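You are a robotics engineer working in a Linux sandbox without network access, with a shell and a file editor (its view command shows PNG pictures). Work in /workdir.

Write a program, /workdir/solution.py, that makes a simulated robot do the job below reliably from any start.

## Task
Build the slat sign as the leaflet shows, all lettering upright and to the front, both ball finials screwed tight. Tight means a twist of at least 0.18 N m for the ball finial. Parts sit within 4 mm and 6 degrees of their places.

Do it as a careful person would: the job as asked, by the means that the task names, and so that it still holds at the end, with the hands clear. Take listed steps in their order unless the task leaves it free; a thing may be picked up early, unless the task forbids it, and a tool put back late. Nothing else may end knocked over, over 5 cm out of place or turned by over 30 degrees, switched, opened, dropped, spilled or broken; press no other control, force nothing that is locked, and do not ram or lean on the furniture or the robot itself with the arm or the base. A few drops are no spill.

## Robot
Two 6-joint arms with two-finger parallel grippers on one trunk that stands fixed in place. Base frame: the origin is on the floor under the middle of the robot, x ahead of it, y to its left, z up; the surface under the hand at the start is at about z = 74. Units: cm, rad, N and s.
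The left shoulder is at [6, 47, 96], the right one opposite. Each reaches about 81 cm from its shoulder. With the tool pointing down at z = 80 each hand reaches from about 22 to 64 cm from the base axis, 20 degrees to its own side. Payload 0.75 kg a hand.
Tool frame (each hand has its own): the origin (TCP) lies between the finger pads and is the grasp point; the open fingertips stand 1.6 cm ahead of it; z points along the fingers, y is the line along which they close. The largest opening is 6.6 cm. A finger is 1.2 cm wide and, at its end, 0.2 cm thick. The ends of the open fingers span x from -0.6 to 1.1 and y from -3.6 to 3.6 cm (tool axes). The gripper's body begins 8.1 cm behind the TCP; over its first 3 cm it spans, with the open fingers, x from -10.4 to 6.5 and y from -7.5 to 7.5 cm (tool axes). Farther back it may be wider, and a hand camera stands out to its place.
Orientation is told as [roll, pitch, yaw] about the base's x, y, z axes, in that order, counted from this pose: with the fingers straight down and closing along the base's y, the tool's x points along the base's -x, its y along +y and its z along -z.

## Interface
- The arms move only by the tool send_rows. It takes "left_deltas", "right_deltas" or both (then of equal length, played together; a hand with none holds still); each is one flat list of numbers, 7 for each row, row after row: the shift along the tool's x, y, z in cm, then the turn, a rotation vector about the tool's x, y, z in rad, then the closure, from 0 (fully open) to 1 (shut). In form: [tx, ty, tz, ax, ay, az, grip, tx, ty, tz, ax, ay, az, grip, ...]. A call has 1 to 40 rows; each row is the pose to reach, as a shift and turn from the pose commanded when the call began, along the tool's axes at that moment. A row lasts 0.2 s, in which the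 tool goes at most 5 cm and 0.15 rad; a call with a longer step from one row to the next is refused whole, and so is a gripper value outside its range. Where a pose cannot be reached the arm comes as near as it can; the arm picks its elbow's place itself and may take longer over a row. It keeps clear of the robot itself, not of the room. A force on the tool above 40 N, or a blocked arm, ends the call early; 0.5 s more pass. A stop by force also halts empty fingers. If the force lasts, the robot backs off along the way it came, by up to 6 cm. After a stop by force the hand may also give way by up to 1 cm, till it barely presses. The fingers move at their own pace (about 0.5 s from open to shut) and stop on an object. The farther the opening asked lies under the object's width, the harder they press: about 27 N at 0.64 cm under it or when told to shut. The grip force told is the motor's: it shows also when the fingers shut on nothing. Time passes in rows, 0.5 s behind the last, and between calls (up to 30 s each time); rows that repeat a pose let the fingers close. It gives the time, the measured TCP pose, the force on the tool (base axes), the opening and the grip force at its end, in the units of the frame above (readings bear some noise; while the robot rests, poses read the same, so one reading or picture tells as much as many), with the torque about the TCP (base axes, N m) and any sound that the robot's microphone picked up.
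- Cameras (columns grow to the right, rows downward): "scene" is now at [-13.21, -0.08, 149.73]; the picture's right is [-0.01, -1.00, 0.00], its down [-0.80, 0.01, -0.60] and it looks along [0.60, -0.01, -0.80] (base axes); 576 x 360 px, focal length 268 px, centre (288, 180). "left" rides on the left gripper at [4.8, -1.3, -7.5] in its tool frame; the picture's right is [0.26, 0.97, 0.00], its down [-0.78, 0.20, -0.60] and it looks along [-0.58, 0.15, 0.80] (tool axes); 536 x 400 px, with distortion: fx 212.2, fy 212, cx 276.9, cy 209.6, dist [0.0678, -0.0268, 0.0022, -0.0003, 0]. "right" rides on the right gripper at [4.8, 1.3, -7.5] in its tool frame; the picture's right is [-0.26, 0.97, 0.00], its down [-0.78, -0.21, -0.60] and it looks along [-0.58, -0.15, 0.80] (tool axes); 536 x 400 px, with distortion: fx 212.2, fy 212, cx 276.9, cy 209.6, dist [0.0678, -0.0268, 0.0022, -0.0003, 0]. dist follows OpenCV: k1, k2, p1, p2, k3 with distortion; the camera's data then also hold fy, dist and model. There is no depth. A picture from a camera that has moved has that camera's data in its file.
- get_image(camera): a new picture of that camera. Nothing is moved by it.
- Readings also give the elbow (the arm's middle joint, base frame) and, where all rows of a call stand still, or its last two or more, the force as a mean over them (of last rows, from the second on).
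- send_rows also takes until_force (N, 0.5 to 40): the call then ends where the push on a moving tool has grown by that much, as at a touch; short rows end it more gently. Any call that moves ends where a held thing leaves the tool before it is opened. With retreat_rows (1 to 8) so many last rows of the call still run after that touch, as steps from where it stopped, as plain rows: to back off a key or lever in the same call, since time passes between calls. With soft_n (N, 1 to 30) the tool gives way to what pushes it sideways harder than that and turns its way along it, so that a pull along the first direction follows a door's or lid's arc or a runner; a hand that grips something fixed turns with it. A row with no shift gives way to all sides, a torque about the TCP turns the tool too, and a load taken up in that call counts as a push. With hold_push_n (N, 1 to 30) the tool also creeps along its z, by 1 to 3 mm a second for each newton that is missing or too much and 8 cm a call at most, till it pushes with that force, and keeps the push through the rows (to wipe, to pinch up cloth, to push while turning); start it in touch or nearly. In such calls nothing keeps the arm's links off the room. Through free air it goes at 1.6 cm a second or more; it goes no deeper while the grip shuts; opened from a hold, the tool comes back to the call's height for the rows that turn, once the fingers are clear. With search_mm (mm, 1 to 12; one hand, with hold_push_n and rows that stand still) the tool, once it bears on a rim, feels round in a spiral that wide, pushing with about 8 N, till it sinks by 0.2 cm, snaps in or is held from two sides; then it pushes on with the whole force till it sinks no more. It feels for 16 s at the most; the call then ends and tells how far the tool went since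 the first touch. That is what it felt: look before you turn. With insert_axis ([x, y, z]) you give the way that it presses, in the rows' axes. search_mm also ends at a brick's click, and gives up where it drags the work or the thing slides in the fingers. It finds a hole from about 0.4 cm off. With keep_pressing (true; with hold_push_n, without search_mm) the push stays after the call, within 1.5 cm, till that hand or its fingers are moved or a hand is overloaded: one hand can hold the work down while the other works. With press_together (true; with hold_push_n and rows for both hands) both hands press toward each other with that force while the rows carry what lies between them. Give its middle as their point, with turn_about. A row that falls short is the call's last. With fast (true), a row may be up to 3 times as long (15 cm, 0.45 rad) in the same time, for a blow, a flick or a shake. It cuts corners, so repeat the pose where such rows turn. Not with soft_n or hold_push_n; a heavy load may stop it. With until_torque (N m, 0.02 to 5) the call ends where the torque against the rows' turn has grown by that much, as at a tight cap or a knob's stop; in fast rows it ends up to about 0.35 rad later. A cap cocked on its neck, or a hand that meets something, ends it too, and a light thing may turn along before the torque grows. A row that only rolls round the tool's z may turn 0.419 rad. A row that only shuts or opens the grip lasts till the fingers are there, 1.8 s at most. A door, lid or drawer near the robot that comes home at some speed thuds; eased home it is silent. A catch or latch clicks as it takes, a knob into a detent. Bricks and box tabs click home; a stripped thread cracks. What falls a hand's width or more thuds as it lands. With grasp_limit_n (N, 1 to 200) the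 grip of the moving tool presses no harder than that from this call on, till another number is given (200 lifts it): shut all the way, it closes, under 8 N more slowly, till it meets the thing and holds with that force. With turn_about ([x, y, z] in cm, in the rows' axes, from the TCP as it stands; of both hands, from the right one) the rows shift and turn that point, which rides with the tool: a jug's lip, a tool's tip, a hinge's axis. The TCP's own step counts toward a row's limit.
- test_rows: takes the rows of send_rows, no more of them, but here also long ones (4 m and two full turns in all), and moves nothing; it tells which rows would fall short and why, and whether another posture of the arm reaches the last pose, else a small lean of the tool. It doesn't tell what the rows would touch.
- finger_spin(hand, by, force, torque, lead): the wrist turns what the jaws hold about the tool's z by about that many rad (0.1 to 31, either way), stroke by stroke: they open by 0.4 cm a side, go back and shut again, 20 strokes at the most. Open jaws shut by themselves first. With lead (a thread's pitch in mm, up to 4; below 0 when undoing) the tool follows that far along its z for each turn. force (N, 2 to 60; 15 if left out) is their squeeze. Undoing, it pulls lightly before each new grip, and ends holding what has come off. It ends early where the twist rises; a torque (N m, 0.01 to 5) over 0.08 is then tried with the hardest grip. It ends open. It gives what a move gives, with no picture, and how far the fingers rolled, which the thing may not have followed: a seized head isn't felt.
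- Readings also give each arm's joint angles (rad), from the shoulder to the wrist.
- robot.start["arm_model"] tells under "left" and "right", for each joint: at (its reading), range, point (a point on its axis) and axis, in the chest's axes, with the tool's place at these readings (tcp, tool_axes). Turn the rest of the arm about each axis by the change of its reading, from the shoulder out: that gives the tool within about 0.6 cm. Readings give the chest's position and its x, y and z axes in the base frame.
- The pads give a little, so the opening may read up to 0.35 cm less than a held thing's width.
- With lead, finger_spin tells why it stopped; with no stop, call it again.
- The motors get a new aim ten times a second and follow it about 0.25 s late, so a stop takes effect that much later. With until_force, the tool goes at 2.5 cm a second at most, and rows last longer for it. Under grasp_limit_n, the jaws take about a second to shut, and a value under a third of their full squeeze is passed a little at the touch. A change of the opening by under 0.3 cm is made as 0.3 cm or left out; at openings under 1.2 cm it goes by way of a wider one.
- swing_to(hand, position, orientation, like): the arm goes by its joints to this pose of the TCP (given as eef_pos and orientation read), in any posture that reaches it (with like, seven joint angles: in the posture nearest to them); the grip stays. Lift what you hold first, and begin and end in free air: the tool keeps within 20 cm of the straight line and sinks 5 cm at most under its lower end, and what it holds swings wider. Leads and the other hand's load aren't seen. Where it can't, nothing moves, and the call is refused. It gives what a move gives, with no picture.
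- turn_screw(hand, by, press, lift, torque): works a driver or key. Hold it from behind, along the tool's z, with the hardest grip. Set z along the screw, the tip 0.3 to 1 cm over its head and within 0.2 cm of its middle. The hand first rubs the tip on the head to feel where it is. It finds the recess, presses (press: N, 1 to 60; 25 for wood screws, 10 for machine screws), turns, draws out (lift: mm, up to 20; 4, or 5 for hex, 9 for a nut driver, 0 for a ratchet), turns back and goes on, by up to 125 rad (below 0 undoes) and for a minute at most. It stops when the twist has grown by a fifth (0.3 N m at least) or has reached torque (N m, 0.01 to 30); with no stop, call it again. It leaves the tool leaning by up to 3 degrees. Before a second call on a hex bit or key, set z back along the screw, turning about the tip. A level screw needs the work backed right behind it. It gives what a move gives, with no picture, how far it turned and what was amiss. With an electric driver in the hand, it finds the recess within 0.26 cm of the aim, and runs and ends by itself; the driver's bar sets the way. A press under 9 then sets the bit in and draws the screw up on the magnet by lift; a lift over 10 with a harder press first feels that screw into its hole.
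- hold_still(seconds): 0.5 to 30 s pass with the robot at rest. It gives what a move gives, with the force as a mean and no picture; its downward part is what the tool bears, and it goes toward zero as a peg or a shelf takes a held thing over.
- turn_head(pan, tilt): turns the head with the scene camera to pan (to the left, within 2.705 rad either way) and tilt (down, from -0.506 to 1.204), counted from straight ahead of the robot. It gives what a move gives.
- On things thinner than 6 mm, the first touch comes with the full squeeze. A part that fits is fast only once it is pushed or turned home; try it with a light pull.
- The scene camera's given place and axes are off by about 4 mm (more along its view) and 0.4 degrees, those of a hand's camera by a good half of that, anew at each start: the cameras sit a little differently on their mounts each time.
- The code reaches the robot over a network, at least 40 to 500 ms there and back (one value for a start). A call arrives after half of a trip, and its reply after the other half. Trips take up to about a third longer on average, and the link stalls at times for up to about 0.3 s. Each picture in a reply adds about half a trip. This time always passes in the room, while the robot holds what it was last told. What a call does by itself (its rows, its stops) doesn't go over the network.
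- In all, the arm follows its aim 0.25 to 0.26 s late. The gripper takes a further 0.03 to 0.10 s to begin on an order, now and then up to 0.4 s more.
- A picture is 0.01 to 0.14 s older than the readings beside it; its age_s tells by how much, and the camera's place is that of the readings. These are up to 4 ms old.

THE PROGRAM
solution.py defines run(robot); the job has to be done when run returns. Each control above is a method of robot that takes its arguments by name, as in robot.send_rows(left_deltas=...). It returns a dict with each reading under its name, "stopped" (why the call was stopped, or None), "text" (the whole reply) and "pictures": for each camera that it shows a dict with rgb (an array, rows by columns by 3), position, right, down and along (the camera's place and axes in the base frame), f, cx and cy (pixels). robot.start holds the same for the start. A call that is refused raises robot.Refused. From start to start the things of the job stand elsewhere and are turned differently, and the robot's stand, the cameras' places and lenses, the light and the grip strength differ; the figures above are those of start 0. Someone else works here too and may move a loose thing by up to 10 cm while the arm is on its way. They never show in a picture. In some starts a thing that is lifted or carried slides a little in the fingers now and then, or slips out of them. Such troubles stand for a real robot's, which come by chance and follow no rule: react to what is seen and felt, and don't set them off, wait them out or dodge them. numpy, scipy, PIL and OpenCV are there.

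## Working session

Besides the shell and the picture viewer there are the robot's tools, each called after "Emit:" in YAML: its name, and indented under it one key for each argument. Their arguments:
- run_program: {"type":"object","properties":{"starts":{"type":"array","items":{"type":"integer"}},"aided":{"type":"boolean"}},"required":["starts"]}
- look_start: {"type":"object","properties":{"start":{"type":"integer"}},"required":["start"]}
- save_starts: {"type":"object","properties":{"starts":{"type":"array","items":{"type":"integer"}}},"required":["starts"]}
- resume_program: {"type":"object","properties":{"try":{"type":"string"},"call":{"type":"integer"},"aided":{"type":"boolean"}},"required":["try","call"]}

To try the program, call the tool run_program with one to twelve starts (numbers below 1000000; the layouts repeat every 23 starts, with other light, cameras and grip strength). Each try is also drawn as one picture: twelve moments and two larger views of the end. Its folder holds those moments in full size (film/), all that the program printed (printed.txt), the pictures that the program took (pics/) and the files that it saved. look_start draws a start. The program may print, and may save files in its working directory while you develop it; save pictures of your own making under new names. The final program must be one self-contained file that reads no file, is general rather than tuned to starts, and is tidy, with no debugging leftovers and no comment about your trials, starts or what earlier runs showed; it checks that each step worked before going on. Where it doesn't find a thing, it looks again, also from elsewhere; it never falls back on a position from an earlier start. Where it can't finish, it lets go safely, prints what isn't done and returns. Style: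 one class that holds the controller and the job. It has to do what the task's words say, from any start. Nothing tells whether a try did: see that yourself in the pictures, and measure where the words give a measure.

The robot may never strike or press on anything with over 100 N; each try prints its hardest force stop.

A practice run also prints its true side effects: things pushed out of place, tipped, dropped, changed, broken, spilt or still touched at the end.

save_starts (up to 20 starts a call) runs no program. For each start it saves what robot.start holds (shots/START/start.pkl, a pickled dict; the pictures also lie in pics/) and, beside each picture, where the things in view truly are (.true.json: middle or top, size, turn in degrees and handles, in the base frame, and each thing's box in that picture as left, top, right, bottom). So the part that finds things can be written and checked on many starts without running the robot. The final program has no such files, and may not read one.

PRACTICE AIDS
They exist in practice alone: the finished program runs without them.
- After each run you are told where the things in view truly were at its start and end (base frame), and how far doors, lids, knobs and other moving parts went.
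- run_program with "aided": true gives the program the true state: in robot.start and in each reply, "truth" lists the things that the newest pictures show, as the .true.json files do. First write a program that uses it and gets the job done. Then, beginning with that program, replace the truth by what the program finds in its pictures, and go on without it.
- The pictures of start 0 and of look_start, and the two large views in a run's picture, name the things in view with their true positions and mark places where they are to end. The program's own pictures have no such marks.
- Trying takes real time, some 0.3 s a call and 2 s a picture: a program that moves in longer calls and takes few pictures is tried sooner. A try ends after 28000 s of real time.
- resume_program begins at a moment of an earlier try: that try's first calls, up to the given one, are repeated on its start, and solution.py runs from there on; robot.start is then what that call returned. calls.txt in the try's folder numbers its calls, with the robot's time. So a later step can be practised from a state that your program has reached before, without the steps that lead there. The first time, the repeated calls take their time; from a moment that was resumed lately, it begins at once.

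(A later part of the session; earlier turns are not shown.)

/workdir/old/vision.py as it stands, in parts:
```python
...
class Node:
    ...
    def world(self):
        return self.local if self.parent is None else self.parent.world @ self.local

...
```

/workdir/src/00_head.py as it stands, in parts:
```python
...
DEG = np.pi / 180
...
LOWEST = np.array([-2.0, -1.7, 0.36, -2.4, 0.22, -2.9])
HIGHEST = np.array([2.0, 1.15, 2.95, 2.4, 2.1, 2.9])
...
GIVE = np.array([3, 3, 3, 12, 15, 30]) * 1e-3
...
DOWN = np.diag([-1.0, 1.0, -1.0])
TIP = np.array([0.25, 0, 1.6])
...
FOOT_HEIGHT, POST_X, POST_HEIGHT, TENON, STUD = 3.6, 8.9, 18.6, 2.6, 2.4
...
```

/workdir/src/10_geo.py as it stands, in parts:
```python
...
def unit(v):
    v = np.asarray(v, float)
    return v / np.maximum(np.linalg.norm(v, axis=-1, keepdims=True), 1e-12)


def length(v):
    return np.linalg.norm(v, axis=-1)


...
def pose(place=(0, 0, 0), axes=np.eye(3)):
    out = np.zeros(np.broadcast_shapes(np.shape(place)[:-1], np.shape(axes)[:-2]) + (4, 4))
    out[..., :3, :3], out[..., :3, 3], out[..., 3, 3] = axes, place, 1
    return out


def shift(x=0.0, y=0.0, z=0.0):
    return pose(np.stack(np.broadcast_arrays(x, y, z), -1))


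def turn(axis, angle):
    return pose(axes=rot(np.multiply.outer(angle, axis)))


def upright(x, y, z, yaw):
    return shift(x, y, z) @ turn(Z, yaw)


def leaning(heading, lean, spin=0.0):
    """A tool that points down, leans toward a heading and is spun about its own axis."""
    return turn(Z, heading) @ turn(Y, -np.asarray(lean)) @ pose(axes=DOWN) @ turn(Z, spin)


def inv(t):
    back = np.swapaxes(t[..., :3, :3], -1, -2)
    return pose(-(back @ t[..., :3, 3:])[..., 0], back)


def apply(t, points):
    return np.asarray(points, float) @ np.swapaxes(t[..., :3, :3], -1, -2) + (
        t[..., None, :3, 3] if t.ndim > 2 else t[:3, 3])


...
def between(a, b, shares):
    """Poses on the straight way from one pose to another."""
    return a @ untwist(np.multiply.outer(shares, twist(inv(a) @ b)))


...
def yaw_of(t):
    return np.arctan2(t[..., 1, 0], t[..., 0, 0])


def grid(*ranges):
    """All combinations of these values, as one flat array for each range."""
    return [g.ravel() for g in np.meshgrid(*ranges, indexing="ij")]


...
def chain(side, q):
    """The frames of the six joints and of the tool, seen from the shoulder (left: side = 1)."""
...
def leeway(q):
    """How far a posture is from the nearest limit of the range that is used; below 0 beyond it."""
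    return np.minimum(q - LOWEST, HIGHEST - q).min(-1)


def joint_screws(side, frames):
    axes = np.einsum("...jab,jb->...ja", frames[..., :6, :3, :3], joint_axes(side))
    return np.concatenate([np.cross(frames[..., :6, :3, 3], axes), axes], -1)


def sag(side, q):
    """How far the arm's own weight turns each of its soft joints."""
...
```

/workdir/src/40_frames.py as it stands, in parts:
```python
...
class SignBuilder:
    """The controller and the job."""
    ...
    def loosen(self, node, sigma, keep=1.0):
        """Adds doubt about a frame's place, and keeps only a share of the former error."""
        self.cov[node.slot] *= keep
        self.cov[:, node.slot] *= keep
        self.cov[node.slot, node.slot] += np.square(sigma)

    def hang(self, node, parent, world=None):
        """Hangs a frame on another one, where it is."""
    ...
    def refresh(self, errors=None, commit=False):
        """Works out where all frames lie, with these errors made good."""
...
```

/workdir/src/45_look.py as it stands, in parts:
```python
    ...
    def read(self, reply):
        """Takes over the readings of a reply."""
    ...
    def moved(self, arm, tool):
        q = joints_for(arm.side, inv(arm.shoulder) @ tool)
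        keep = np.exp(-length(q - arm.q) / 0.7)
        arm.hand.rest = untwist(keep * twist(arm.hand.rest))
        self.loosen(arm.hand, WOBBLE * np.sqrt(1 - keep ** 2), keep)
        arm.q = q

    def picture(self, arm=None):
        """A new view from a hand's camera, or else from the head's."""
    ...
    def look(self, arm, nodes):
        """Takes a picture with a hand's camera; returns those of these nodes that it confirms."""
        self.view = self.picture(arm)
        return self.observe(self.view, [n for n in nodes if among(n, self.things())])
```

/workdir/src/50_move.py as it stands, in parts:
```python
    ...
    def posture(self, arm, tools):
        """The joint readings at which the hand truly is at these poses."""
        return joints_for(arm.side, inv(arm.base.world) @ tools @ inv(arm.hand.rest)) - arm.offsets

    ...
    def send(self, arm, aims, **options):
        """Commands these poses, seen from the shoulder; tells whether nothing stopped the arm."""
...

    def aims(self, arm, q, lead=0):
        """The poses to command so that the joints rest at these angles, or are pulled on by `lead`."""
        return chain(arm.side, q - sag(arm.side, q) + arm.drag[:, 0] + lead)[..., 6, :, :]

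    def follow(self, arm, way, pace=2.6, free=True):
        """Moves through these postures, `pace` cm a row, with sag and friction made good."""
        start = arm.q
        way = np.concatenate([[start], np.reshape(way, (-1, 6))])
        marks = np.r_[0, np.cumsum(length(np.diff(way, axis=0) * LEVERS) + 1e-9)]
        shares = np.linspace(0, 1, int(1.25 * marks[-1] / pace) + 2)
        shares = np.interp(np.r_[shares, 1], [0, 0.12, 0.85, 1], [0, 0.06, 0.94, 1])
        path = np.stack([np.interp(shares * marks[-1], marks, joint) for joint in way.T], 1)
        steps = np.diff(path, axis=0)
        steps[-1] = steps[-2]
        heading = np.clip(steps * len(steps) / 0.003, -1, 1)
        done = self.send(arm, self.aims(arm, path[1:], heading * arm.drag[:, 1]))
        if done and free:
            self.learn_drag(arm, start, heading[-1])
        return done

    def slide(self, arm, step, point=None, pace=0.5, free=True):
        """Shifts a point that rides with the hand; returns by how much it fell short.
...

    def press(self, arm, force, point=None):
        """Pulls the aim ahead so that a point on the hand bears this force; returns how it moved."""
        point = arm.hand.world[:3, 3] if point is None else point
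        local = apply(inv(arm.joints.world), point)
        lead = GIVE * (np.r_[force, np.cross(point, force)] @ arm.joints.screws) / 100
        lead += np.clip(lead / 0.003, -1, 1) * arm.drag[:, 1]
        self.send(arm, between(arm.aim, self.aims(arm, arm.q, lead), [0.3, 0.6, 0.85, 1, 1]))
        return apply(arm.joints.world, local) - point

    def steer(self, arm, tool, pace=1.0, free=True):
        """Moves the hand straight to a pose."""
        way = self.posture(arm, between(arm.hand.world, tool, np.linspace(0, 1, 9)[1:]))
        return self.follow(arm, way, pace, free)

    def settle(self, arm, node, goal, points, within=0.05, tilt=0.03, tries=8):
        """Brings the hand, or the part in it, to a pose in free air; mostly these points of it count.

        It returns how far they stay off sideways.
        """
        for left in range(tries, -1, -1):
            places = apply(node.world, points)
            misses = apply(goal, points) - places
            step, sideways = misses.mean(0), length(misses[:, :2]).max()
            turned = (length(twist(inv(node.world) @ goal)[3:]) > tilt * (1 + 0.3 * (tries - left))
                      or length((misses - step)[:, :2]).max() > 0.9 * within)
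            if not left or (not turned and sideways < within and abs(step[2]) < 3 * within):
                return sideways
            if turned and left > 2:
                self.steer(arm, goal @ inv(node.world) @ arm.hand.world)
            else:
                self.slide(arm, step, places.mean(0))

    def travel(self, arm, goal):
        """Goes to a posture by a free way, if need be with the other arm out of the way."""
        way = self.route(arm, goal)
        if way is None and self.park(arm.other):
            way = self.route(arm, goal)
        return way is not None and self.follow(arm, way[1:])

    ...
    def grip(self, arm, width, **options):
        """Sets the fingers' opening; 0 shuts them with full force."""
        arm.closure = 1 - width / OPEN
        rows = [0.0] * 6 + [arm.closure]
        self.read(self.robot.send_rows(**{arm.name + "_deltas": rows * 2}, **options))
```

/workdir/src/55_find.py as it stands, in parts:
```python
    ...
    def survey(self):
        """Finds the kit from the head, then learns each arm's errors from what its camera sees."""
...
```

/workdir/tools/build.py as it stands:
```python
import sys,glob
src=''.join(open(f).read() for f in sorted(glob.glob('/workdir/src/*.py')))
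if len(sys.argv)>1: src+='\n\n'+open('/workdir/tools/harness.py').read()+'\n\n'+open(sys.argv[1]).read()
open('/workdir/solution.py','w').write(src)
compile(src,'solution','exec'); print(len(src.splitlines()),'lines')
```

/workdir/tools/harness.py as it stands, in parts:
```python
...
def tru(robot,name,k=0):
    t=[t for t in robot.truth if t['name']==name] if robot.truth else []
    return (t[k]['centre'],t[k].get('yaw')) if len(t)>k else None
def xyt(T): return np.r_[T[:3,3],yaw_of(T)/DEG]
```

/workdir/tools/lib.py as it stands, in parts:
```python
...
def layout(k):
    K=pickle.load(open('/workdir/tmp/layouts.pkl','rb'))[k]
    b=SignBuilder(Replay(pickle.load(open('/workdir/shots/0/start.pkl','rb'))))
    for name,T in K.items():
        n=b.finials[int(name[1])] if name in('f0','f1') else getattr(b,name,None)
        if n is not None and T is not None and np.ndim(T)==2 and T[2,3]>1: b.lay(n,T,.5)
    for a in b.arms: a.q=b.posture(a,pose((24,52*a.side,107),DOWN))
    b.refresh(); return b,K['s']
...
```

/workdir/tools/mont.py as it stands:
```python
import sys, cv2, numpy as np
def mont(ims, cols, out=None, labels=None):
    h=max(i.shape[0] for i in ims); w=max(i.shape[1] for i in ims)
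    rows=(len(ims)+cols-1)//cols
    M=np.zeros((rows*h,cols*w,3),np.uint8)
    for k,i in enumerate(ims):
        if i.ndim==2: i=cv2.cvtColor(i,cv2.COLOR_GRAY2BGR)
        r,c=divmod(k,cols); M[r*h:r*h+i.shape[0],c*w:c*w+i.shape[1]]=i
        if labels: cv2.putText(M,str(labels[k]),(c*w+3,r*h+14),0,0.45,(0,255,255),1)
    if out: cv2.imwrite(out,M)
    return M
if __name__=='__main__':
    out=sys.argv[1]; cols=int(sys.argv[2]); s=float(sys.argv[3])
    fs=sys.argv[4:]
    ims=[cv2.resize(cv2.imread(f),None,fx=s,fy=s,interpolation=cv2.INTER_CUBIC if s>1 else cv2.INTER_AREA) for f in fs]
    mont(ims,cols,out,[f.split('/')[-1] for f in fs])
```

Emit:
run_program:
  starts: [24]
  aided: true

```text
start 24: the program ran to its end; ended at 130 s after 60 calls; force stops 0; side effects: none; picture: runs/016_start24/film.png
truly, at the start (base frame, cm): sign foot middle [61.6, -6.3, 75.8], turned 67.0 degrees; grooved post middle [65.9, 20.2, 86.5], turned -71.0 degrees; grooved post middle [68.4, 12.6, 86.5], turned 109.0 degrees; spacer strip middle [43.0, -34.2, 75.6], turned -104.0 degrees; green slat middle [47.8, 17.4, 75.9], turned -80.0 degrees; spacer strip middle [46.8, -35.1, 75.6], turned -104.0 degrees; blue slat middle [36.0, 15.4, 75.9], turned -80.0 degrees; spacer strip middle [50.6, -36.1, 75.6], turned -104.0 degrees; white slat middle [51.8, 18.1, 75.9], turned -80.0 degrees; spacer strip middle [54.4, -37.0, 75.6], turned -104.0 degrees; yellow slat middle [39.9, 16.1, 75.9], turned -80.0 degrees; spacer strip middle [58.2, -38.0, 75.6], turned -104.0 degrees; red slat middle [43.9, 16.7, 75.9], turned -80.0 degrees; cross rail middle [24.6, -18.7, 74.7], turned 102.0 degrees; red star middle [65.3, -31.0, 77.3], turned -90.0 degrees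; white star middle [65.4, -38.0, 77.3], turned -90.0 degrees
truly, at the end (base frame, cm): sign foot middle [60.5, -6.7, 75.8], turned 62.0 degrees; grooved post middle [65.9, 20.2, 86.5], turned -71.0 degrees; grooved post middle [68.4, 12.6, 86.5], turned 109.0 degrees; spacer strip middle [43.0, -34.2, 75.6], turned -104.0 degrees; green slat middle [47.8, 17.4, 75.9], turned -80.0 degrees; spacer strip middle [46.8, -35.1, 75.6], turned -104.0 degrees; blue slat middle [36.0, 15.4, 75.9], turned -80.0 degrees; spacer strip middle [50.6, -36.1, 75.6], turned -104.0 degrees; white slat middle [51.8, 18.1, 75.9], turned -80.0 degrees; spacer strip middle [54.4, -37.0, 75.6], turned -104.0 degrees; yellow slat middle [39.9, 16.1, 75.9], turned -80.0 degrees; spacer strip middle [58.2, -38.0, 75.6], turned -104.0 degrees; red slat middle [43.9, 16.7, 75.9], turned -80.0 degrees; cross rail middle [24.6, -18.7, 74.7], turned 102.0 degrees; red star middle [65.3, -31.0, 77.3], turned -90.0 degrees; blue star middle [65.3, -24.1, 77.3], turned -90.0 degrees
t 8 [ 0.31  0.03 -0.42 -0.45 -1.48 -0.91]
right 13 [ 0.33  0.63 -0.88 -2.97  1.75 -1.89]
right 10 [ 0.43  0.91 -1.18 -2.97  1.83 -1.76]
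right 14 [ 0.63  0.61 -0.71 -3.    1.65 -1.49]
foot [61.88 -6.62 74.   67.04] ([61.6, -6.3, 75.8], 67.0) [0.41 0.31 0.01 0.   0.   0.01]
lean 14.999999999999998 head 31.56776083446221
['foot']
['foot']
settle 0.09949767183654869
down [-0.07 -0.09 -0.13] [0.17 0.27 0.1 ] [1.5, 0.7, 1.7]
down [ 0.09  0.01 -0.18] [ 0.06  0.25 -0.31] [-7.5, -4.7, 1.6]
down [-0.08 -0.03 -0.3 ] [ 0.15  0.28 -0.61] [-9.3, -6.8, 3.6]
down [-0.01 -0.   -0.59] [ 0.15  0.28 -0.62] [-14.3, -8.9, 7.5]
in 1 foot [61.82 -6.6  74.   66.91] ([61.6, -6.3, 75.8], 67.0) tip [-8.66 -0.08  2.95] [-14.3, -8.9, 7.5]
[-3.  0.  0.][-1.01  0.19 -0.93] 1 foot [60.99 -6.83 74.   63.13] ([60.7, -6.6, 75.8], 63.0) tip [-9.14  0.36  3.56] [11.6, 5.0, 0.7]
[-3.  0.  0.][-0.61  0.32 -0.58] 1 foot [60.86 -6.91 74.   62.2 ] ([60.5, -6.7, 75.8], 62.0) tip [-10.51   2.09   3.84] [8.5, 2.7, 2.7]
[-3.  0.  0.][-0.26  0.26  0.02] 1 foot [60.11 -6.39 74.   66.14] ([60.5, -6.7, 75.8], 62.0) tip [-11.91   4.32   3.52] [6.5, 2.9, -0.6]
[-3.  0.  0.][ 0.16 -0.12  0.27] 0 foot [56.95 -6.28 74.   66.14] ([60.5, -6.7, 75.8], 62.0) tip [-11.97   4.29   2.97] [5.5, 3.3, -1.6]
[ 0. -3.  0.][0.   0.15 0.26] 0 foot [56.94 -9.43 74.   66.14] ([60.5, -6.7, 75.8], 62.0) tip [-12.02   4.28   2.38] [5.6, 4.4, -2.9]
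[ 0. -3.  0.][ 0.15 -0.01  0.16] 0 foot [ 56.79 -12.41  74.    66.14] ([60.5, -6.7, 75.8], 62.0) tip [-12.09   4.29   1.93] [4.6, 3.3, -2.9]
[0. 3. 0.][0.09 0.01 0.02] 0 foot [56.7  -9.42 74.   66.14] ([60.5, -6.7, 75.8], 62.0) tip [-12.09   4.26   1.56] [-3.9, -3.7, 1.2]
[3. 0. 0.][-0.02  0.19  0.  ] 0 foot [59.72 -9.62 74.   66.14] ([60.5, -6.7, 75.8], 62.0) tip [-12.13   4.22   1.26] [-5.3, -1.9, 1.7]
spin 0.3 1 foot [61.11 -6.48 74.   62.44] ([60.5, -6.7, 75.8], 62.0) tip [-15.8    3.16   1.16] [0.3, 0.4, 1.0]
spin 0.3 1 foot [61.18 -6.43 74.   62.08] ([60.5, -6.7, 75.8], 62.0) tip [-16.05   3.19   0.73] [-5.3, -3.0, 1.2]
spin -0.3 1 foot [61.21 -6.27 74.   62.4 ] ([60.5, -6.7, 75.8], 62.0) tip [-16.19   3.07   0.38] [0.4, -0.5, 2.5]
spin -0.3 0 foot [61.21 -6.27 74.   62.4 ] ([60.5, -6.7, 75.8], 62.0) tip [-16.1    3.08   0.27] [-3.3, -2.8, 4.3]
spin -0.3 0 foot [61.21 -6.27 74.   62.4 ] ([60.5, -6.7, 75.8], 62.0) tip [-15.97   3.16   0.27] [-4.2, -0.8, 6.8]
out 0 foot [61.21 -6.27 74.   62.4 ] ([60.5, -6.7, 75.8], 62.0) tip [-16.14   3.26   2.86] [0.1, -0.7, -2.8]
calls 61 cpu 10
```

View /workdir/runs/016_start24/film.png

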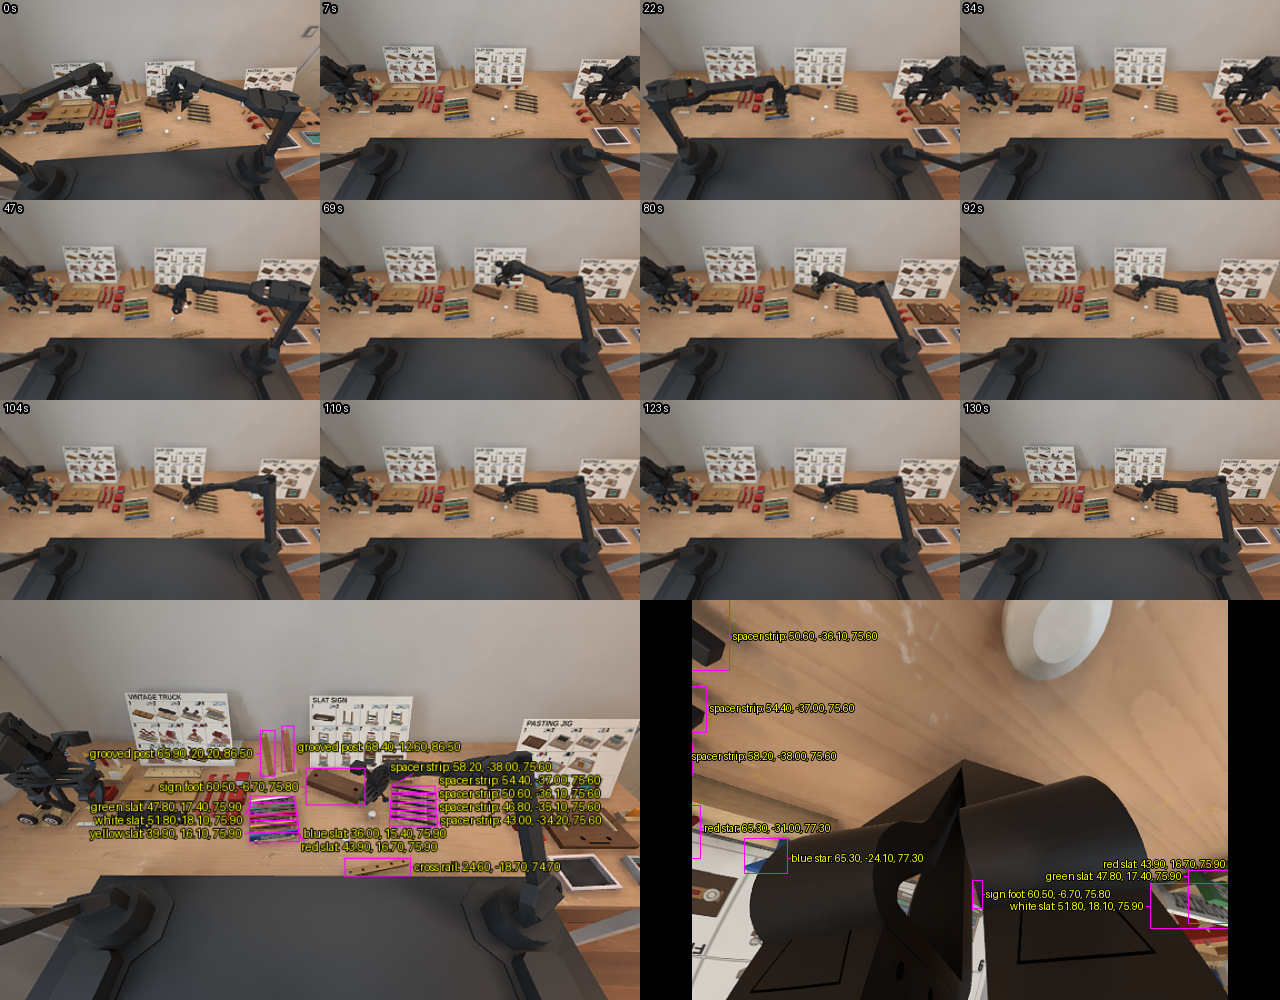

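```bash
cd /workdir && cat > tmp/reach.py <<'E'
import sys; sys.path.insert(0,'tools')
from lib import *
HIGHEST[1]=1.19; LOWEST[2]=.33
for k in range(23):
    b,s=layout(k); out=[]
    for st in b.stars:
        side,inp=grid(np.arange(0,25,1.),np.arange(-30,31,5.))
        T=st.world@shift(z=2.3)@turn(X,side*DEG)@turn(Y,inp*DEG)@pose(axes=DOWN)@shift(z=-1.6)
        ok=leeway(b.posture(b.right,T))>0
        out.append((int(side[ok].min()),int(inp[ok][np.lexsort((abs(inp[ok]),side[ok]))[0]]),int(side[ok&(inp==0)].min())) if ok.any() else None)
    pin=[];pinch=[]
    for h in(-1,1):
        H=apply(b.foot.world,[h*POST_X,0,3.6]); best=99; bp=99
        for a in b.arms:
            head=np.arctan2(*(H-a.base.world[:3,3])[1::-1]); ln=np.arange(0,60,2.)
            ok=leeway(b.posture(a,pose(H)@leaning(head,ln*DEG)@pose(-TIP+.7*Z)))>0
            if ok.any(): best=min(best,ln[ok].min())
            for d in range(4):
                ok=leeway(b.posture(a,pose(H)@leaning(yaw_of(b.foot.world)+d*np.pi/2,ln*DEG)@pose(-TIP+.7*Z)))>0
                if ok.any(): bp=min(bp,ln[ok].min())
        pin.append(int(best)); pinch.append(int(bp))
    print(s,'stars',out,'pin',pin,'pinch',pinch)
E
python tmp/reach.py
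```

```text
24 stars [(6, 25, 13), (3, 20, 7), (2, 5, 3)] pin [8, 99] pinch [8, 99]
25 stars [(1, 30, 20), (0, 10, 6), (0, 0, 0)] pin [99, 0] pinch [99, 0]
26 stars [(0, 0, 0), (0, 0, 0), (0, 0, 0)] pin [0, 12] pinch [0, 16]
27 stars [(0, 10, 6), (0, 0, 0), (0, 0, 0)] pin [38, 0] pinch [99, 0]
28 stars [(12, 30, 24), (5, 30, 13), (1, 25, 6)] pin [22, 14] pinch [22, 14]
29 stars [(0, 0, 0), (0, 0, 0), (0, 0, 0)] pin [8, 40] pinch [8, 99]
30 stars [(0, 5, 1), (0, 0, 0), (0, 0, 0)] pin [0, 16] pinch [0, 18]
31 stars [(0, 0, 0), (0, 0, 0), (0, 0, 0)] pin [38, 0] pinch [99, 0]
32 stars [(0, 5, 2), (0, 0, 0), (0, 0, 0)] pin [26, 10] pinch [42, 10]
33 stars [(3, 30, 10), (1, 15, 4), (0, 5, 1)] pin [26, 4] pinch [34, 4]
34 stars [(0, 0, 0), (0, 0, 0), (0, 0, 0)] pin [26, 2] pinch [34, 0]
35 stars [(0, 10, 5), (0, 0, 0), (0, 0, 0)] pin [8, 32] pinch [12, 40]
36 stars [(5, 30, 13), (1, 30, 6), (0, 10, 2)] pin [0, 0] pinch [0, 0]
37 stars [(2, 30, 15), (0, 15, 5), (0, 0, 0)] pin [6, 6] pinch [6, 8]
38 stars [(1, 30, 9), (0, 10, 3), (0, 0, 0)] pin [28, 0] pinch [34, 0]
39 stars [(0, 15, 4), (0, 0, 0), (0, 0, 0)] pin [28, 6] pinch [38, 8]
40 stars [(0, 0, 0), (0, 0, 0), (0, 0, 0)] pin [48, 2] pinch [58, 4]
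41 stars [(0, 15, 5), (0, 0, 0), (0, 0, 0)] pin [0, 0] pinch [0, 0]
42 stars [(0, 25, 9), (0, 5, 1), (0, 0, 0)] pin [99, 2] pinch [99, 0]
43 stars [(0, 5, 2), (0, 0, 0), (0, 0, 0)] pin [34, 0] pinch [42, 0]
44 stars [(0, 0, 0), (0, 0, 0), (0, 0, 0)] pin [22, 20] pinch [28, 20]
45 stars [(5, 30, 22), (0, 20, 9), (0, 0, 0)] pin [8, 14] pinch [8, 20]
46 stars [(2, 10, 3), (2, 0, 2), (3, -5, 4)] pin [40, 24] pinch [99, 26]
```

```bash
cd /workdir && sed -i 's/^LOWEST = .*/LOWEST = np.array([-2.0, -1.7, 0.33, -2.4, 0.22, -2.95])/; s/^HIGHEST = .*/HIGHEST = np.array([2.0, 1.19, 2.95, 2.4, 2.1, 2.95])/' src/00_head.py && cat > tmp/x1.py <<'E'
def main(robot):
    b=SignBuilder(robot); b.survey(); f=b.foot
    a=b.right; hole=min([-1,1],key=lambda s:apply(f.world,[s*POST_X,0,0])[1])
    ln,hd=grid(np.arange(0,40,3)*DEG,[np.pi/2,-np.pi/2])
    G=shift(hole*10.6,0,FOOT_HEIGHT-.9)@leaning(hd,ln)@pose(-TIP-.1*X)
    q=b.posture(a,f.world@G); ok=np.flatnonzero(leeway(q)>.08); g=G[ok[0]]; print(ln[ok[0]]/DEG,q[ok[0]])
    b.travel(a,b.posture(a,f.world@g@shift(z=-10))); print([n.name for n in b.look(a,[f])])
    b.steer(a,f.world@g@shift(z=-4)); print([n.name for n in b.look(a,[f])]); b.grip(a,2.6)
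    print('settle',b.settle(a,a.hand,f.world@g@shift(z=-1.3),TIP[None],.08))
    def report(tag):
        b.picture(); print(tag,'foot',xyt(f.world),tru(robot,'sign foot'),'tip',apply(inv(f.world),apply(a.hand.world,TIP)),b.reply['right_ft_force'],b.reply['right_torque'],a.width)
    for i in range(2): print('down',b.slide(a,apply(f.world@g,TIP)-apply(a.hand.world,TIP)-.15*Z,free=False)); report('in')
    b.grip(a,0); b.hang(f,a.hand); report('shut'); g=inv(f.world)@a.hand.world
    P=xyt(f.world); P[3]*=DEG
    for st in [(-3,0,0),(-4,0,0),(0,0,-.3),(0,0,.5),(0,0,.3),(0,4,0),(0,-4,0)]:
        P+=np.insert(st,2,0); T=upright(*P)@g; q=b.posture(a,T)
        if leeway(q)<0: print('skip',st,q); continue
        b.steer(a,T,.7,False); report(str(st)+str(P*[1,1,1,1/DEG]))
    b.hang(f,None); b.press(a,0*Z); b.grip(a,2.6); report('open')
    b.slide(a,3*Z); report('out')
E
python tools/build.py tmp/x1.py
```

```text
1279 lines
```

Emit:
run_program:
  starts: [24]
  aided: true

```text
start 24: the program ran to its end; ended at 127 s after 50 calls; force stops 0; side effects: none; picture: runs/017_start24/film.png
truly, at the start (base frame, cm): sign foot middle [61.6, -6.3, 75.8], turned 67.0 degrees; grooved post middle [65.9, 20.2, 86.5], turned -71.0 degrees; grooved post middle [68.4, 12.6, 86.5], turned 109.0 degrees; spacer strip middle [43.0, -34.2, 75.6], turned -104.0 degrees; green slat middle [47.8, 17.4, 75.9], turned -80.0 degrees; spacer strip middle [46.8, -35.1, 75.6], turned -104.0 degrees; blue slat middle [36.0, 15.4, 75.9], turned -80.0 degrees; spacer strip middle [50.6, -36.1, 75.6], turned -104.0 degrees; white slat middle [51.8, 18.1, 75.9], turned -80.0 degrees; spacer strip middle [54.4, -37.0, 75.6], turned -104.0 degrees; yellow slat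 middle [39.9, 16.1, 75.9], turned -80.0 degrees; spacer strip middle [58.2, -38.0, 75.6], turned -104.0 degrees; red slat middle [43.9, 16.7, 75.9], turned -80.0 degrees; cross rail middle [24.6, -18.7, 74.7], turned 102.0 degrees; red star middle [65.3, -31.0, 77.3], turned -90.0 degrees; white star middle [65.4, -38.0, 77.3], turned -90.0 degrees
truly, at the end (base frame, cm): sign foot middle [60.9, -6.5, 75.8], turned 65.0 degrees; grooved post middle [65.9, 20.2, 86.5], turned -71.0 degrees; grooved post middle [68.4, 12.6, 86.5], turned 109.0 degrees; spacer strip middle [43.0, -34.2, 75.6], turned -104.0 degrees; green slat middle [47.8, 17.4, 75.9], turned -80.0 degrees; spacer strip middle [46.8, -35.1, 75.6], turned -104.0 degrees; blue slat middle [36.0, 15.4, 75.9], turned -80.0 degrees; spacer strip middle [50.6, -36.1, 75.6], turned -104.0 degrees; white slat middle [51.8, 18.1, 75.9], turned -80.0 degrees; spacer strip middle [54.4, -37.0, 75.6], turned -104.0 degrees; yellow slat middle [39.9, 16.1, 75.9], turned -80.0 degrees; spacer strip middle [58.2, -38.0, 75.6], turned -104.0 degrees; red slat middle [43.9, 16.7, 75.9], turned -80.0 degrees; cross rail middle [24.6, -18.7, 74.7], turned 102.0 degrees; red star middle [65.3, -31.0, 77.3], turned -90.0 degrees; white star middle [65.4, -38.0, 77.3], turned -90.0 degrees
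left 9 [ 0.03 -0.21 -0.02 -0.63 -1.46 -0.75]
left 18 [ 0.54 -0.2  -0.12 -0.45 -1.54 -0.65]
left 8 [ 0.39  0.04 -0.33 -0.44 -1.54 -0.85]
right 13 [ 0.41  0.63 -0.86 -2.95  1.7  -1.81]
right 10 [ 0.31  0.7  -0.93 -2.95  1.83 -1.86]
right 13 [ 0.46  0.42 -0.52 -2.98  1.67 -1.64]
6.0 [ 0.55  1.08  0.71 -0.04  1.26  1.01]
['foot']
['foot']
settle 0.038331688047635454
down [-0.33 -0.05 -0.98]
in foot [61.85 -6.68 74.   66.94] ([61.6, -6.3, 75.8], 67.0) tip [-10.4   -0.4    3.54] [-0.3, 1.4, 9.9] [-0.07, 0.05, 0.0] 2.53
down [-0.36 -0.08 -0.97]
in foot [61.85 -6.68 74.   66.94] ([61.6, -6.3, 75.8], 67.0) tip [-10.38  -0.4    3.53] [4.0, 3.3, 11.1] [0.06, 0.04, 0.06] 2.55
shut foot [61.85 -6.68 74.   66.94] ([61.6, -6.2, 75.8], 67.0) tip [-10.57  -0.68   3.58] [3.7, 0.3, 12.0] [-0.03, 0.11, 0.13] 1.75
# 32 send_rows STOPPED stopped in row 18 (right hand): the held thing left the tool; the commanded pose is now the measured one
# 32 send_rows stopped in row 18 (right hand): the held thing left the tool; the commanded pose is now the measured one
(-3, 0, 0)[58.85 -6.68 74.   66.94] foot [59.73 -7.04 74.2  66.41] ([60.9, -6.5, 75.8], 65.0) tip [-10.57  -0.68   3.58] [-1.1, -0.2, 0.1] [-0.04, 0.03, 0.0] 0.0
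(-4, 0, 0)[54.85 -6.68 74.   66.94] foot [55.57 -6.38 75.05 66.56] ([60.9, -6.5, 75.8], 65.0) tip [-10.57  -0.68   3.58] [7.4, 4.4, -2.7] [-0.04, 0.06, 0.06] 0.0
(0, 0, -0.3)[54.85 -6.68 74.   49.75] foot [55.49 -6.43 75.17 49.58] ([60.9, -6.5, 75.8], 65.0) tip [-10.57  -0.68   3.58] [6.1, 5.8, -2.5] [-0.01, 0.05, 0.02] 0.0
(0, 0, 0.5)[54.85 -6.68 74.   78.4 ] foot [55.34 -6.36 75.49 78.21] ([60.9, -6.5, 75.8], 65.0) tip [-10.57  -0.68   3.58] [-7.4, -4.0, 1.4] [-0.02, -0.06, -0.02] 0.0
(0, 0, 0.3)[54.85 -6.68 74.   95.59] foot [55.5  -6.35 75.56 95.12] ([60.9, -6.5, 75.8], 65.0) tip [-10.57  -0.68   3.58] [-9.3, -4.5, 0.5] [0.06, 0.01, -0.07] 0.0
(0, 4, 0)[54.85 -2.68 74.   95.59] foot [55.61 -2.42 75.64 95.03] ([60.9, -6.5, 75.8], 65.0) tip [-10.57  -0.68   3.58] [-9.1, -6.7, 1.1] [0.07, -0.04, 0.03] 0.0
(0, -4, 0)[54.85 -6.68 74.   95.59] foot [55.48 -6.35 75.18 95.66] ([60.9, -6.5, 75.8], 65.0) tip [-10.57  -0.68   3.58] [9.7, 5.8, -1.6] [-0.08, 0.04, -0.05] 0.0
open foot [55.48 -6.35 75.18 95.66] ([60.9, -6.5, 75.8], 65.0) tip [-10.38  -1.1    4.04] [6.9, 4.4, -2.0] [-0.01, 0.06, -0.06] 2.6
out foot [55.48 -6.35 75.18 95.66] ([60.9, -6.5, 75.8], 65.0) tip [-10.3   -1.45   7.79] [0.2, -0.5, -2.8] [0.02, -0.06, 0.04] 2.6
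calls 51 cpu 7
```

```bash
cd /workdir
python - <<'E'
s=open('/workdir/src/50_move.py').read()
s=s.replace('''    def aims(self, arm, q, lead=0):
        """The poses to command so that the joints rest at these angles, or are pulled on by `lead`."""
        return chain(arm.side, q - sag(arm.side, q) + arm.drag[:, 0] + lead)[..., 6, :, :]

    def follow(self, arm, way, pace=2.6, free=True):
        """Moves through these postures, `pace` cm a row, with sag and friction made good."""
''','''    def aims(self, arm, q, heading=None, force=0 * Z, point=TIP):
        """The poses to command for these joint angles, with sag and friction made good.

        The joints are to move with this heading, and a point in the tool's frame is to bear a force.
        """
        frames = arm.base.world @ chain(arm.side, q + arm.offsets)
        moment = np.cross(apply(frames[..., 6, :, :], [point])[..., 0, :], force)
        wrench = np.concatenate([force + 0 * moment, moment], -1)
        lead = GIVE * np.einsum("...ja,...a->...j", joint_screws(arm.side, frames), wrench) / 100
        heading = np.clip(lead / 0.003, -1, 1) if heading is None else heading
        lead += arm.drag[:, 0] + heading * arm.drag[:, 1] - sag(arm.side, q)
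        return chain(arm.side, q + lead)[..., 6, :, :]

    def follow(self, arm, way, pace=2.6, force=0 * Z):
        """Moves through these postures, `pace` cm a row, with the fingertips bearing this force."""
''')
s=s.replace('''        done = self.send(arm, self.aims(arm, path[1:], heading * arm.drag[:, 1]))
        if done and free:''','''        done = self.send(arm, self.aims(arm, path[1:], heading, force))
        if done and not force.any():''')
i=s.index("    def press(self"); j=s.index("    def settle(self")
s=s[:i]+'''    def press(self, arm, force, point=None):
        """Draws the aim ahead till a point on the hand bears this force; returns how it moved."""
        point = apply(arm.hand.world, TIP) if point is None else point
        local = apply(inv(arm.joints.world), point)
        aim = self.aims(arm, arm.q, None, force, local)
        self.send(arm, between(arm.aim, aim, [0.3, 0.6, 0.85, 1, 1]))
        return apply(arm.joints.world, local) - point

    def steer(self, arm, tool, pace=1.0):
        """Moves the hand straight to a pose."""
        way = self.posture(arm, between(arm.hand.world, tool, np.linspace(0, 1, 9)[1:]))
        return self.follow(arm, way, pace)

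'''+s[j:]
open('/workdir/src/50_move.py','w').write(s)
E
cat > tmp/x1.py <<'E'
def pin(b,arm,foot,hole,k):
    H=apply(foot,[hole*POST_X,0,FOOT_HEIGHT-.55]); out=(H-arm.base.world[:3,3])*(1,1,0)
    lean=np.arcsin(np.clip((length(out)-56)/22,0,.8))
    return pose(H)@turn(np.cross(unit(out),Z),lean)@leaning(yaw_of(foot)+(k+.5)*np.pi/2,0)@pose(-TIP+.15*X)
def trail(foot,hole,step):
    p=apply(foot,[hole*POST_X,0,0]); t=apply(foot,[-hole*11.5,0,0])
    for i in range(10):
        p=p+step/10; d=unit(p-t); t=p-20.4*d
    c=p-d*POST_X; d=d*hole
    return upright(*c,np.arctan2(d[1],d[0]))
def main(robot):
    b=SignBuilder(robot); b.survey(); f=b.foot
    a=b.right; hole=min([-1,1],key=lambda s:apply(f.world,[s*POST_X,0,0])[1])
    k=min(range(4),key=lambda k:abs(b.posture(a,pin(b,a,f.world,hole,k))[5])); T=lambda:pin(b,a,f.world,hole,k); print(b.posture(a,T()))
    b.travel(a,b.posture(a,T()@shift(z=-10))); print([n.name for n in b.look(a,[f])])
    b.steer(a,T()@shift(z=-4)); print([n.name for n in b.look(a,[f])]); b.grip(a,0)
    print('settle',b.settle(a,a.hand,shift(z=1.0)@T(),TIP[None],.08))
    def report(tag):
        b.loosen(f,[.5,.5,0,0,0,.1]); s=b.look(a,[f]); b.picture(); print(tag,len(s),'foot',xyt(f.world),tru(robot,'sign foot'),'tip',apply(inv(f.world),apply(a.hand.world,TIP)),b.reply['right_ft_force'],b.reply['right_torque'])
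    print('down',b.slide(a,-1.0*Z,free=False),b.press(a,-9*Z)); report('in')
    for st in [(-3,0,0),(-4,0,0),(-3,3,0),(0,5,0),(0,-4,0),(4,0,0)]:
        st=np.array(st,float); F=[trail(f.world,hole,st*s) for s in np.linspace(.2,1,5)]
        q=b.posture(a,np.array([pin(b,a,x,hole,k) for x in F]))
        if leeway(q).min()<0: print('skip',st,q); continue
        b.follow(a,q,.7,-9*Z+6*unit(st)); miss=apply(a.hand.world,TIP-.15*X)-apply(F[-1],[hole*POST_X,0,FOOT_HEIGHT])
        f.rest=pose(miss*(1,1,0))@F[-1]; b.refresh(); report(str(st)+str(miss)+str(xyt(f.world)))
    b.press(a,0*Z); b.slide(a,3*Z); report('out')
E
python tools/build.py tmp/x1.py
```

```text
1294 lines
```

Emit:
run_program:
  starts: [24]
  aided: true

```text
start 24: the program ran to its end; ended at 119 s after 55 calls; force stops 0; side effects: none; picture: runs/018_start24/film.png
truly, at the start (base frame, cm): sign foot middle [61.6, -6.3, 75.8], turned 67.0 degrees; grooved post middle [65.9, 20.2, 86.5], turned -71.0 degrees; grooved post middle [68.4, 12.6, 86.5], turned 109.0 degrees; spacer strip middle [43.0, -34.2, 75.6], turned -104.0 degrees; green slat middle [47.8, 17.4, 75.9], turned -80.0 degrees; spacer strip middle [46.8, -35.1, 75.6], turned -104.0 degrees; blue slat middle [36.0, 15.4, 75.9], turned -80.0 degrees; spacer strip middle [50.6, -36.1, 75.6], turned -104.0 degrees; white slat middle [51.8, 18.1, 75.9], turned -80.0 degrees; spacer strip middle [54.4, -37.0, 75.6], turned -104.0 degrees; yellow slat middle [39.9, 16.1, 75.9], turned -80.0 degrees; spacer strip middle [58.2, -38.0, 75.6], turned -104.0 degrees; red slat middle [43.9, 16.7, 75.9], turned -80.0 degrees; cross rail middle [24.6, -18.7, 74.7], turned 102.0 degrees; red star middle [65.3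, -31.0, 77.3], turned -90.0 degrees; white star middle [65.4, -38.0, 77.3], turned -90.0 degrees
truly, at the end (base frame, cm): sign foot middle [59.6, -6.1, 75.8], turned 53.0 degrees; grooved post middle [65.9, 20.2, 86.5], turned -71.0 degrees; grooved post middle [68.4, 12.6, 86.5], turned 109.0 degrees; spacer strip middle [43.0, -34.2, 75.6], turned -104.0 degrees; green slat middle [47.8, 17.4, 75.9], turned -80.0 degrees; spacer strip middle [46.8, -35.1, 75.6], turned -104.0 degrees; blue slat middle [36.0, 15.4, 75.9], turned -80.0 degrees; spacer strip middle [50.6, -36.1, 75.6], turned -104.0 degrees; white slat middle [51.8, 18.1, 75.9], turned -80.0 degrees; spacer strip middle [54.4, -37.0, 75.6], turned -104.0 degrees; yellow slat middle [39.9, 16.1, 75.9], turned -80.0 degrees; spacer strip middle [58.2, -38.0, 75.6], turned -104.0 degrees; red slat middle [43.9, 16.7, 75.9], turned -80.0 degrees; cross rail middle [24.6, -18.7, 74.7], turned 102.0 degrees; red star middle [65.3, -31.0, 77.3], turned -90.0 degrees; white star middle [65.4, -38.0, 77.3], turned -90.0 degrees
left 9 [ 0.04 -0.19 -0.02 -0.61 -1.46 -0.73]
left 18 [ 0.57 -0.18 -0.2  -0.44 -1.44 -0.61]
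left 8 [ 0.34  0.14 -0.52 -0.42 -1.44 -0.91]
right 13 [ 0.38  0.64 -0.89 -2.94  1.77 -1.8 ]
right 10 [ 0.31  0.73 -1.   -2.94  1.9  -1.83]
right 14 [ 0.45  0.48 -0.6  -2.96  1.72 -1.63]
[0.54 0.95 0.97 0.05 0.96 0.19]
['foot']
['foot']
settle 0.06715725772063974
down [-0.12 -0.14 -0.24] [ 0.02 -0.   -0.03]
in 1 foot [61.84 -6.67 74.   66.92] ([61.6, -6.3, 75.8], 67.0) tip [-8.89  0.02  3.13] [4.4, 3.2, 8.4] [-0.07, 0.07, 0.0]
[-3.  0.  0.][ 0.53 -0.48 -0.14][60.41 -7.68 74.   59.43] 1 foot [60.4  -7.52 74.   60.9 ] ([60.1, -7.2, 75.8], 61.0) tip [-9.17  0.26  3.42] [12.3, 4.3, 4.0] [0.14, -0.21, 0.07]
[-4.  0.  0.][ 0.67 -0.66 -0.24][58.27 -8.98 74.   51.63] 1 foot [58.26 -8.73 74.   53.35] ([58.0, -8.4, 75.8], 54.0) tip [-9.19  0.26  3.35] [15.7, 5.3, 4.3] [0.01, 0.0, 0.07]
[-3.  3.  0.][ 1.54 -2.11 -0.24][58.16 -9.09 74.   41.47] 0 foot [58.16 -9.09 74.   41.47] ([57.3, -7.9, 75.8], 48.0) tip [-8.98  0.31  3.37] [8.1, -2.2, 4.0] [-0.08, -0.06, 0.12]
[0. 5. 0.][ 1.21 -2.06 -0.46][60.41 -7.59 74.   30.02] 0 foot [60.41 -7.59 74.   30.02] ([58.3, -5.7, 75.8], 46.0) tip [-8.97  0.16  3.16] [-4.5, -12.5, 13.8] [-0.16, 0.41, 0.16]
[ 0. -4.  0.][-0.7   1.64 -0.29][58.9  -8.78 74.   39.2 ] 0 foot [58.9  -8.78 74.   39.2 ] ([57.4, -6.9, 75.8], 49.0) tip [-8.99  0.16  3.31] [8.4, 13.5, 4.1] [0.11, 0.11, -0.11]
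[4. 0. 0.][-1.11  1.02 -0.44][60.96 -6.89 74.   46.91] 1 foot [59.8  -6.43 74.   52.31] ([59.6, -6.1, 75.8], 53.0) tip [-8.56 -0.26  3.17] [-15.3, -6.1, 14.0] [-0.21, 0.16, -0.02]
out 1 foot [59.84 -6.41 74.   52.5 ] ([59.6, -6.1, 75.8], 53.0) tip [-8.71 -0.24  5.83] [2.3, 0.3, -3.7] [0.08, -0.06, 0.06]
calls 56 cpu 9
```

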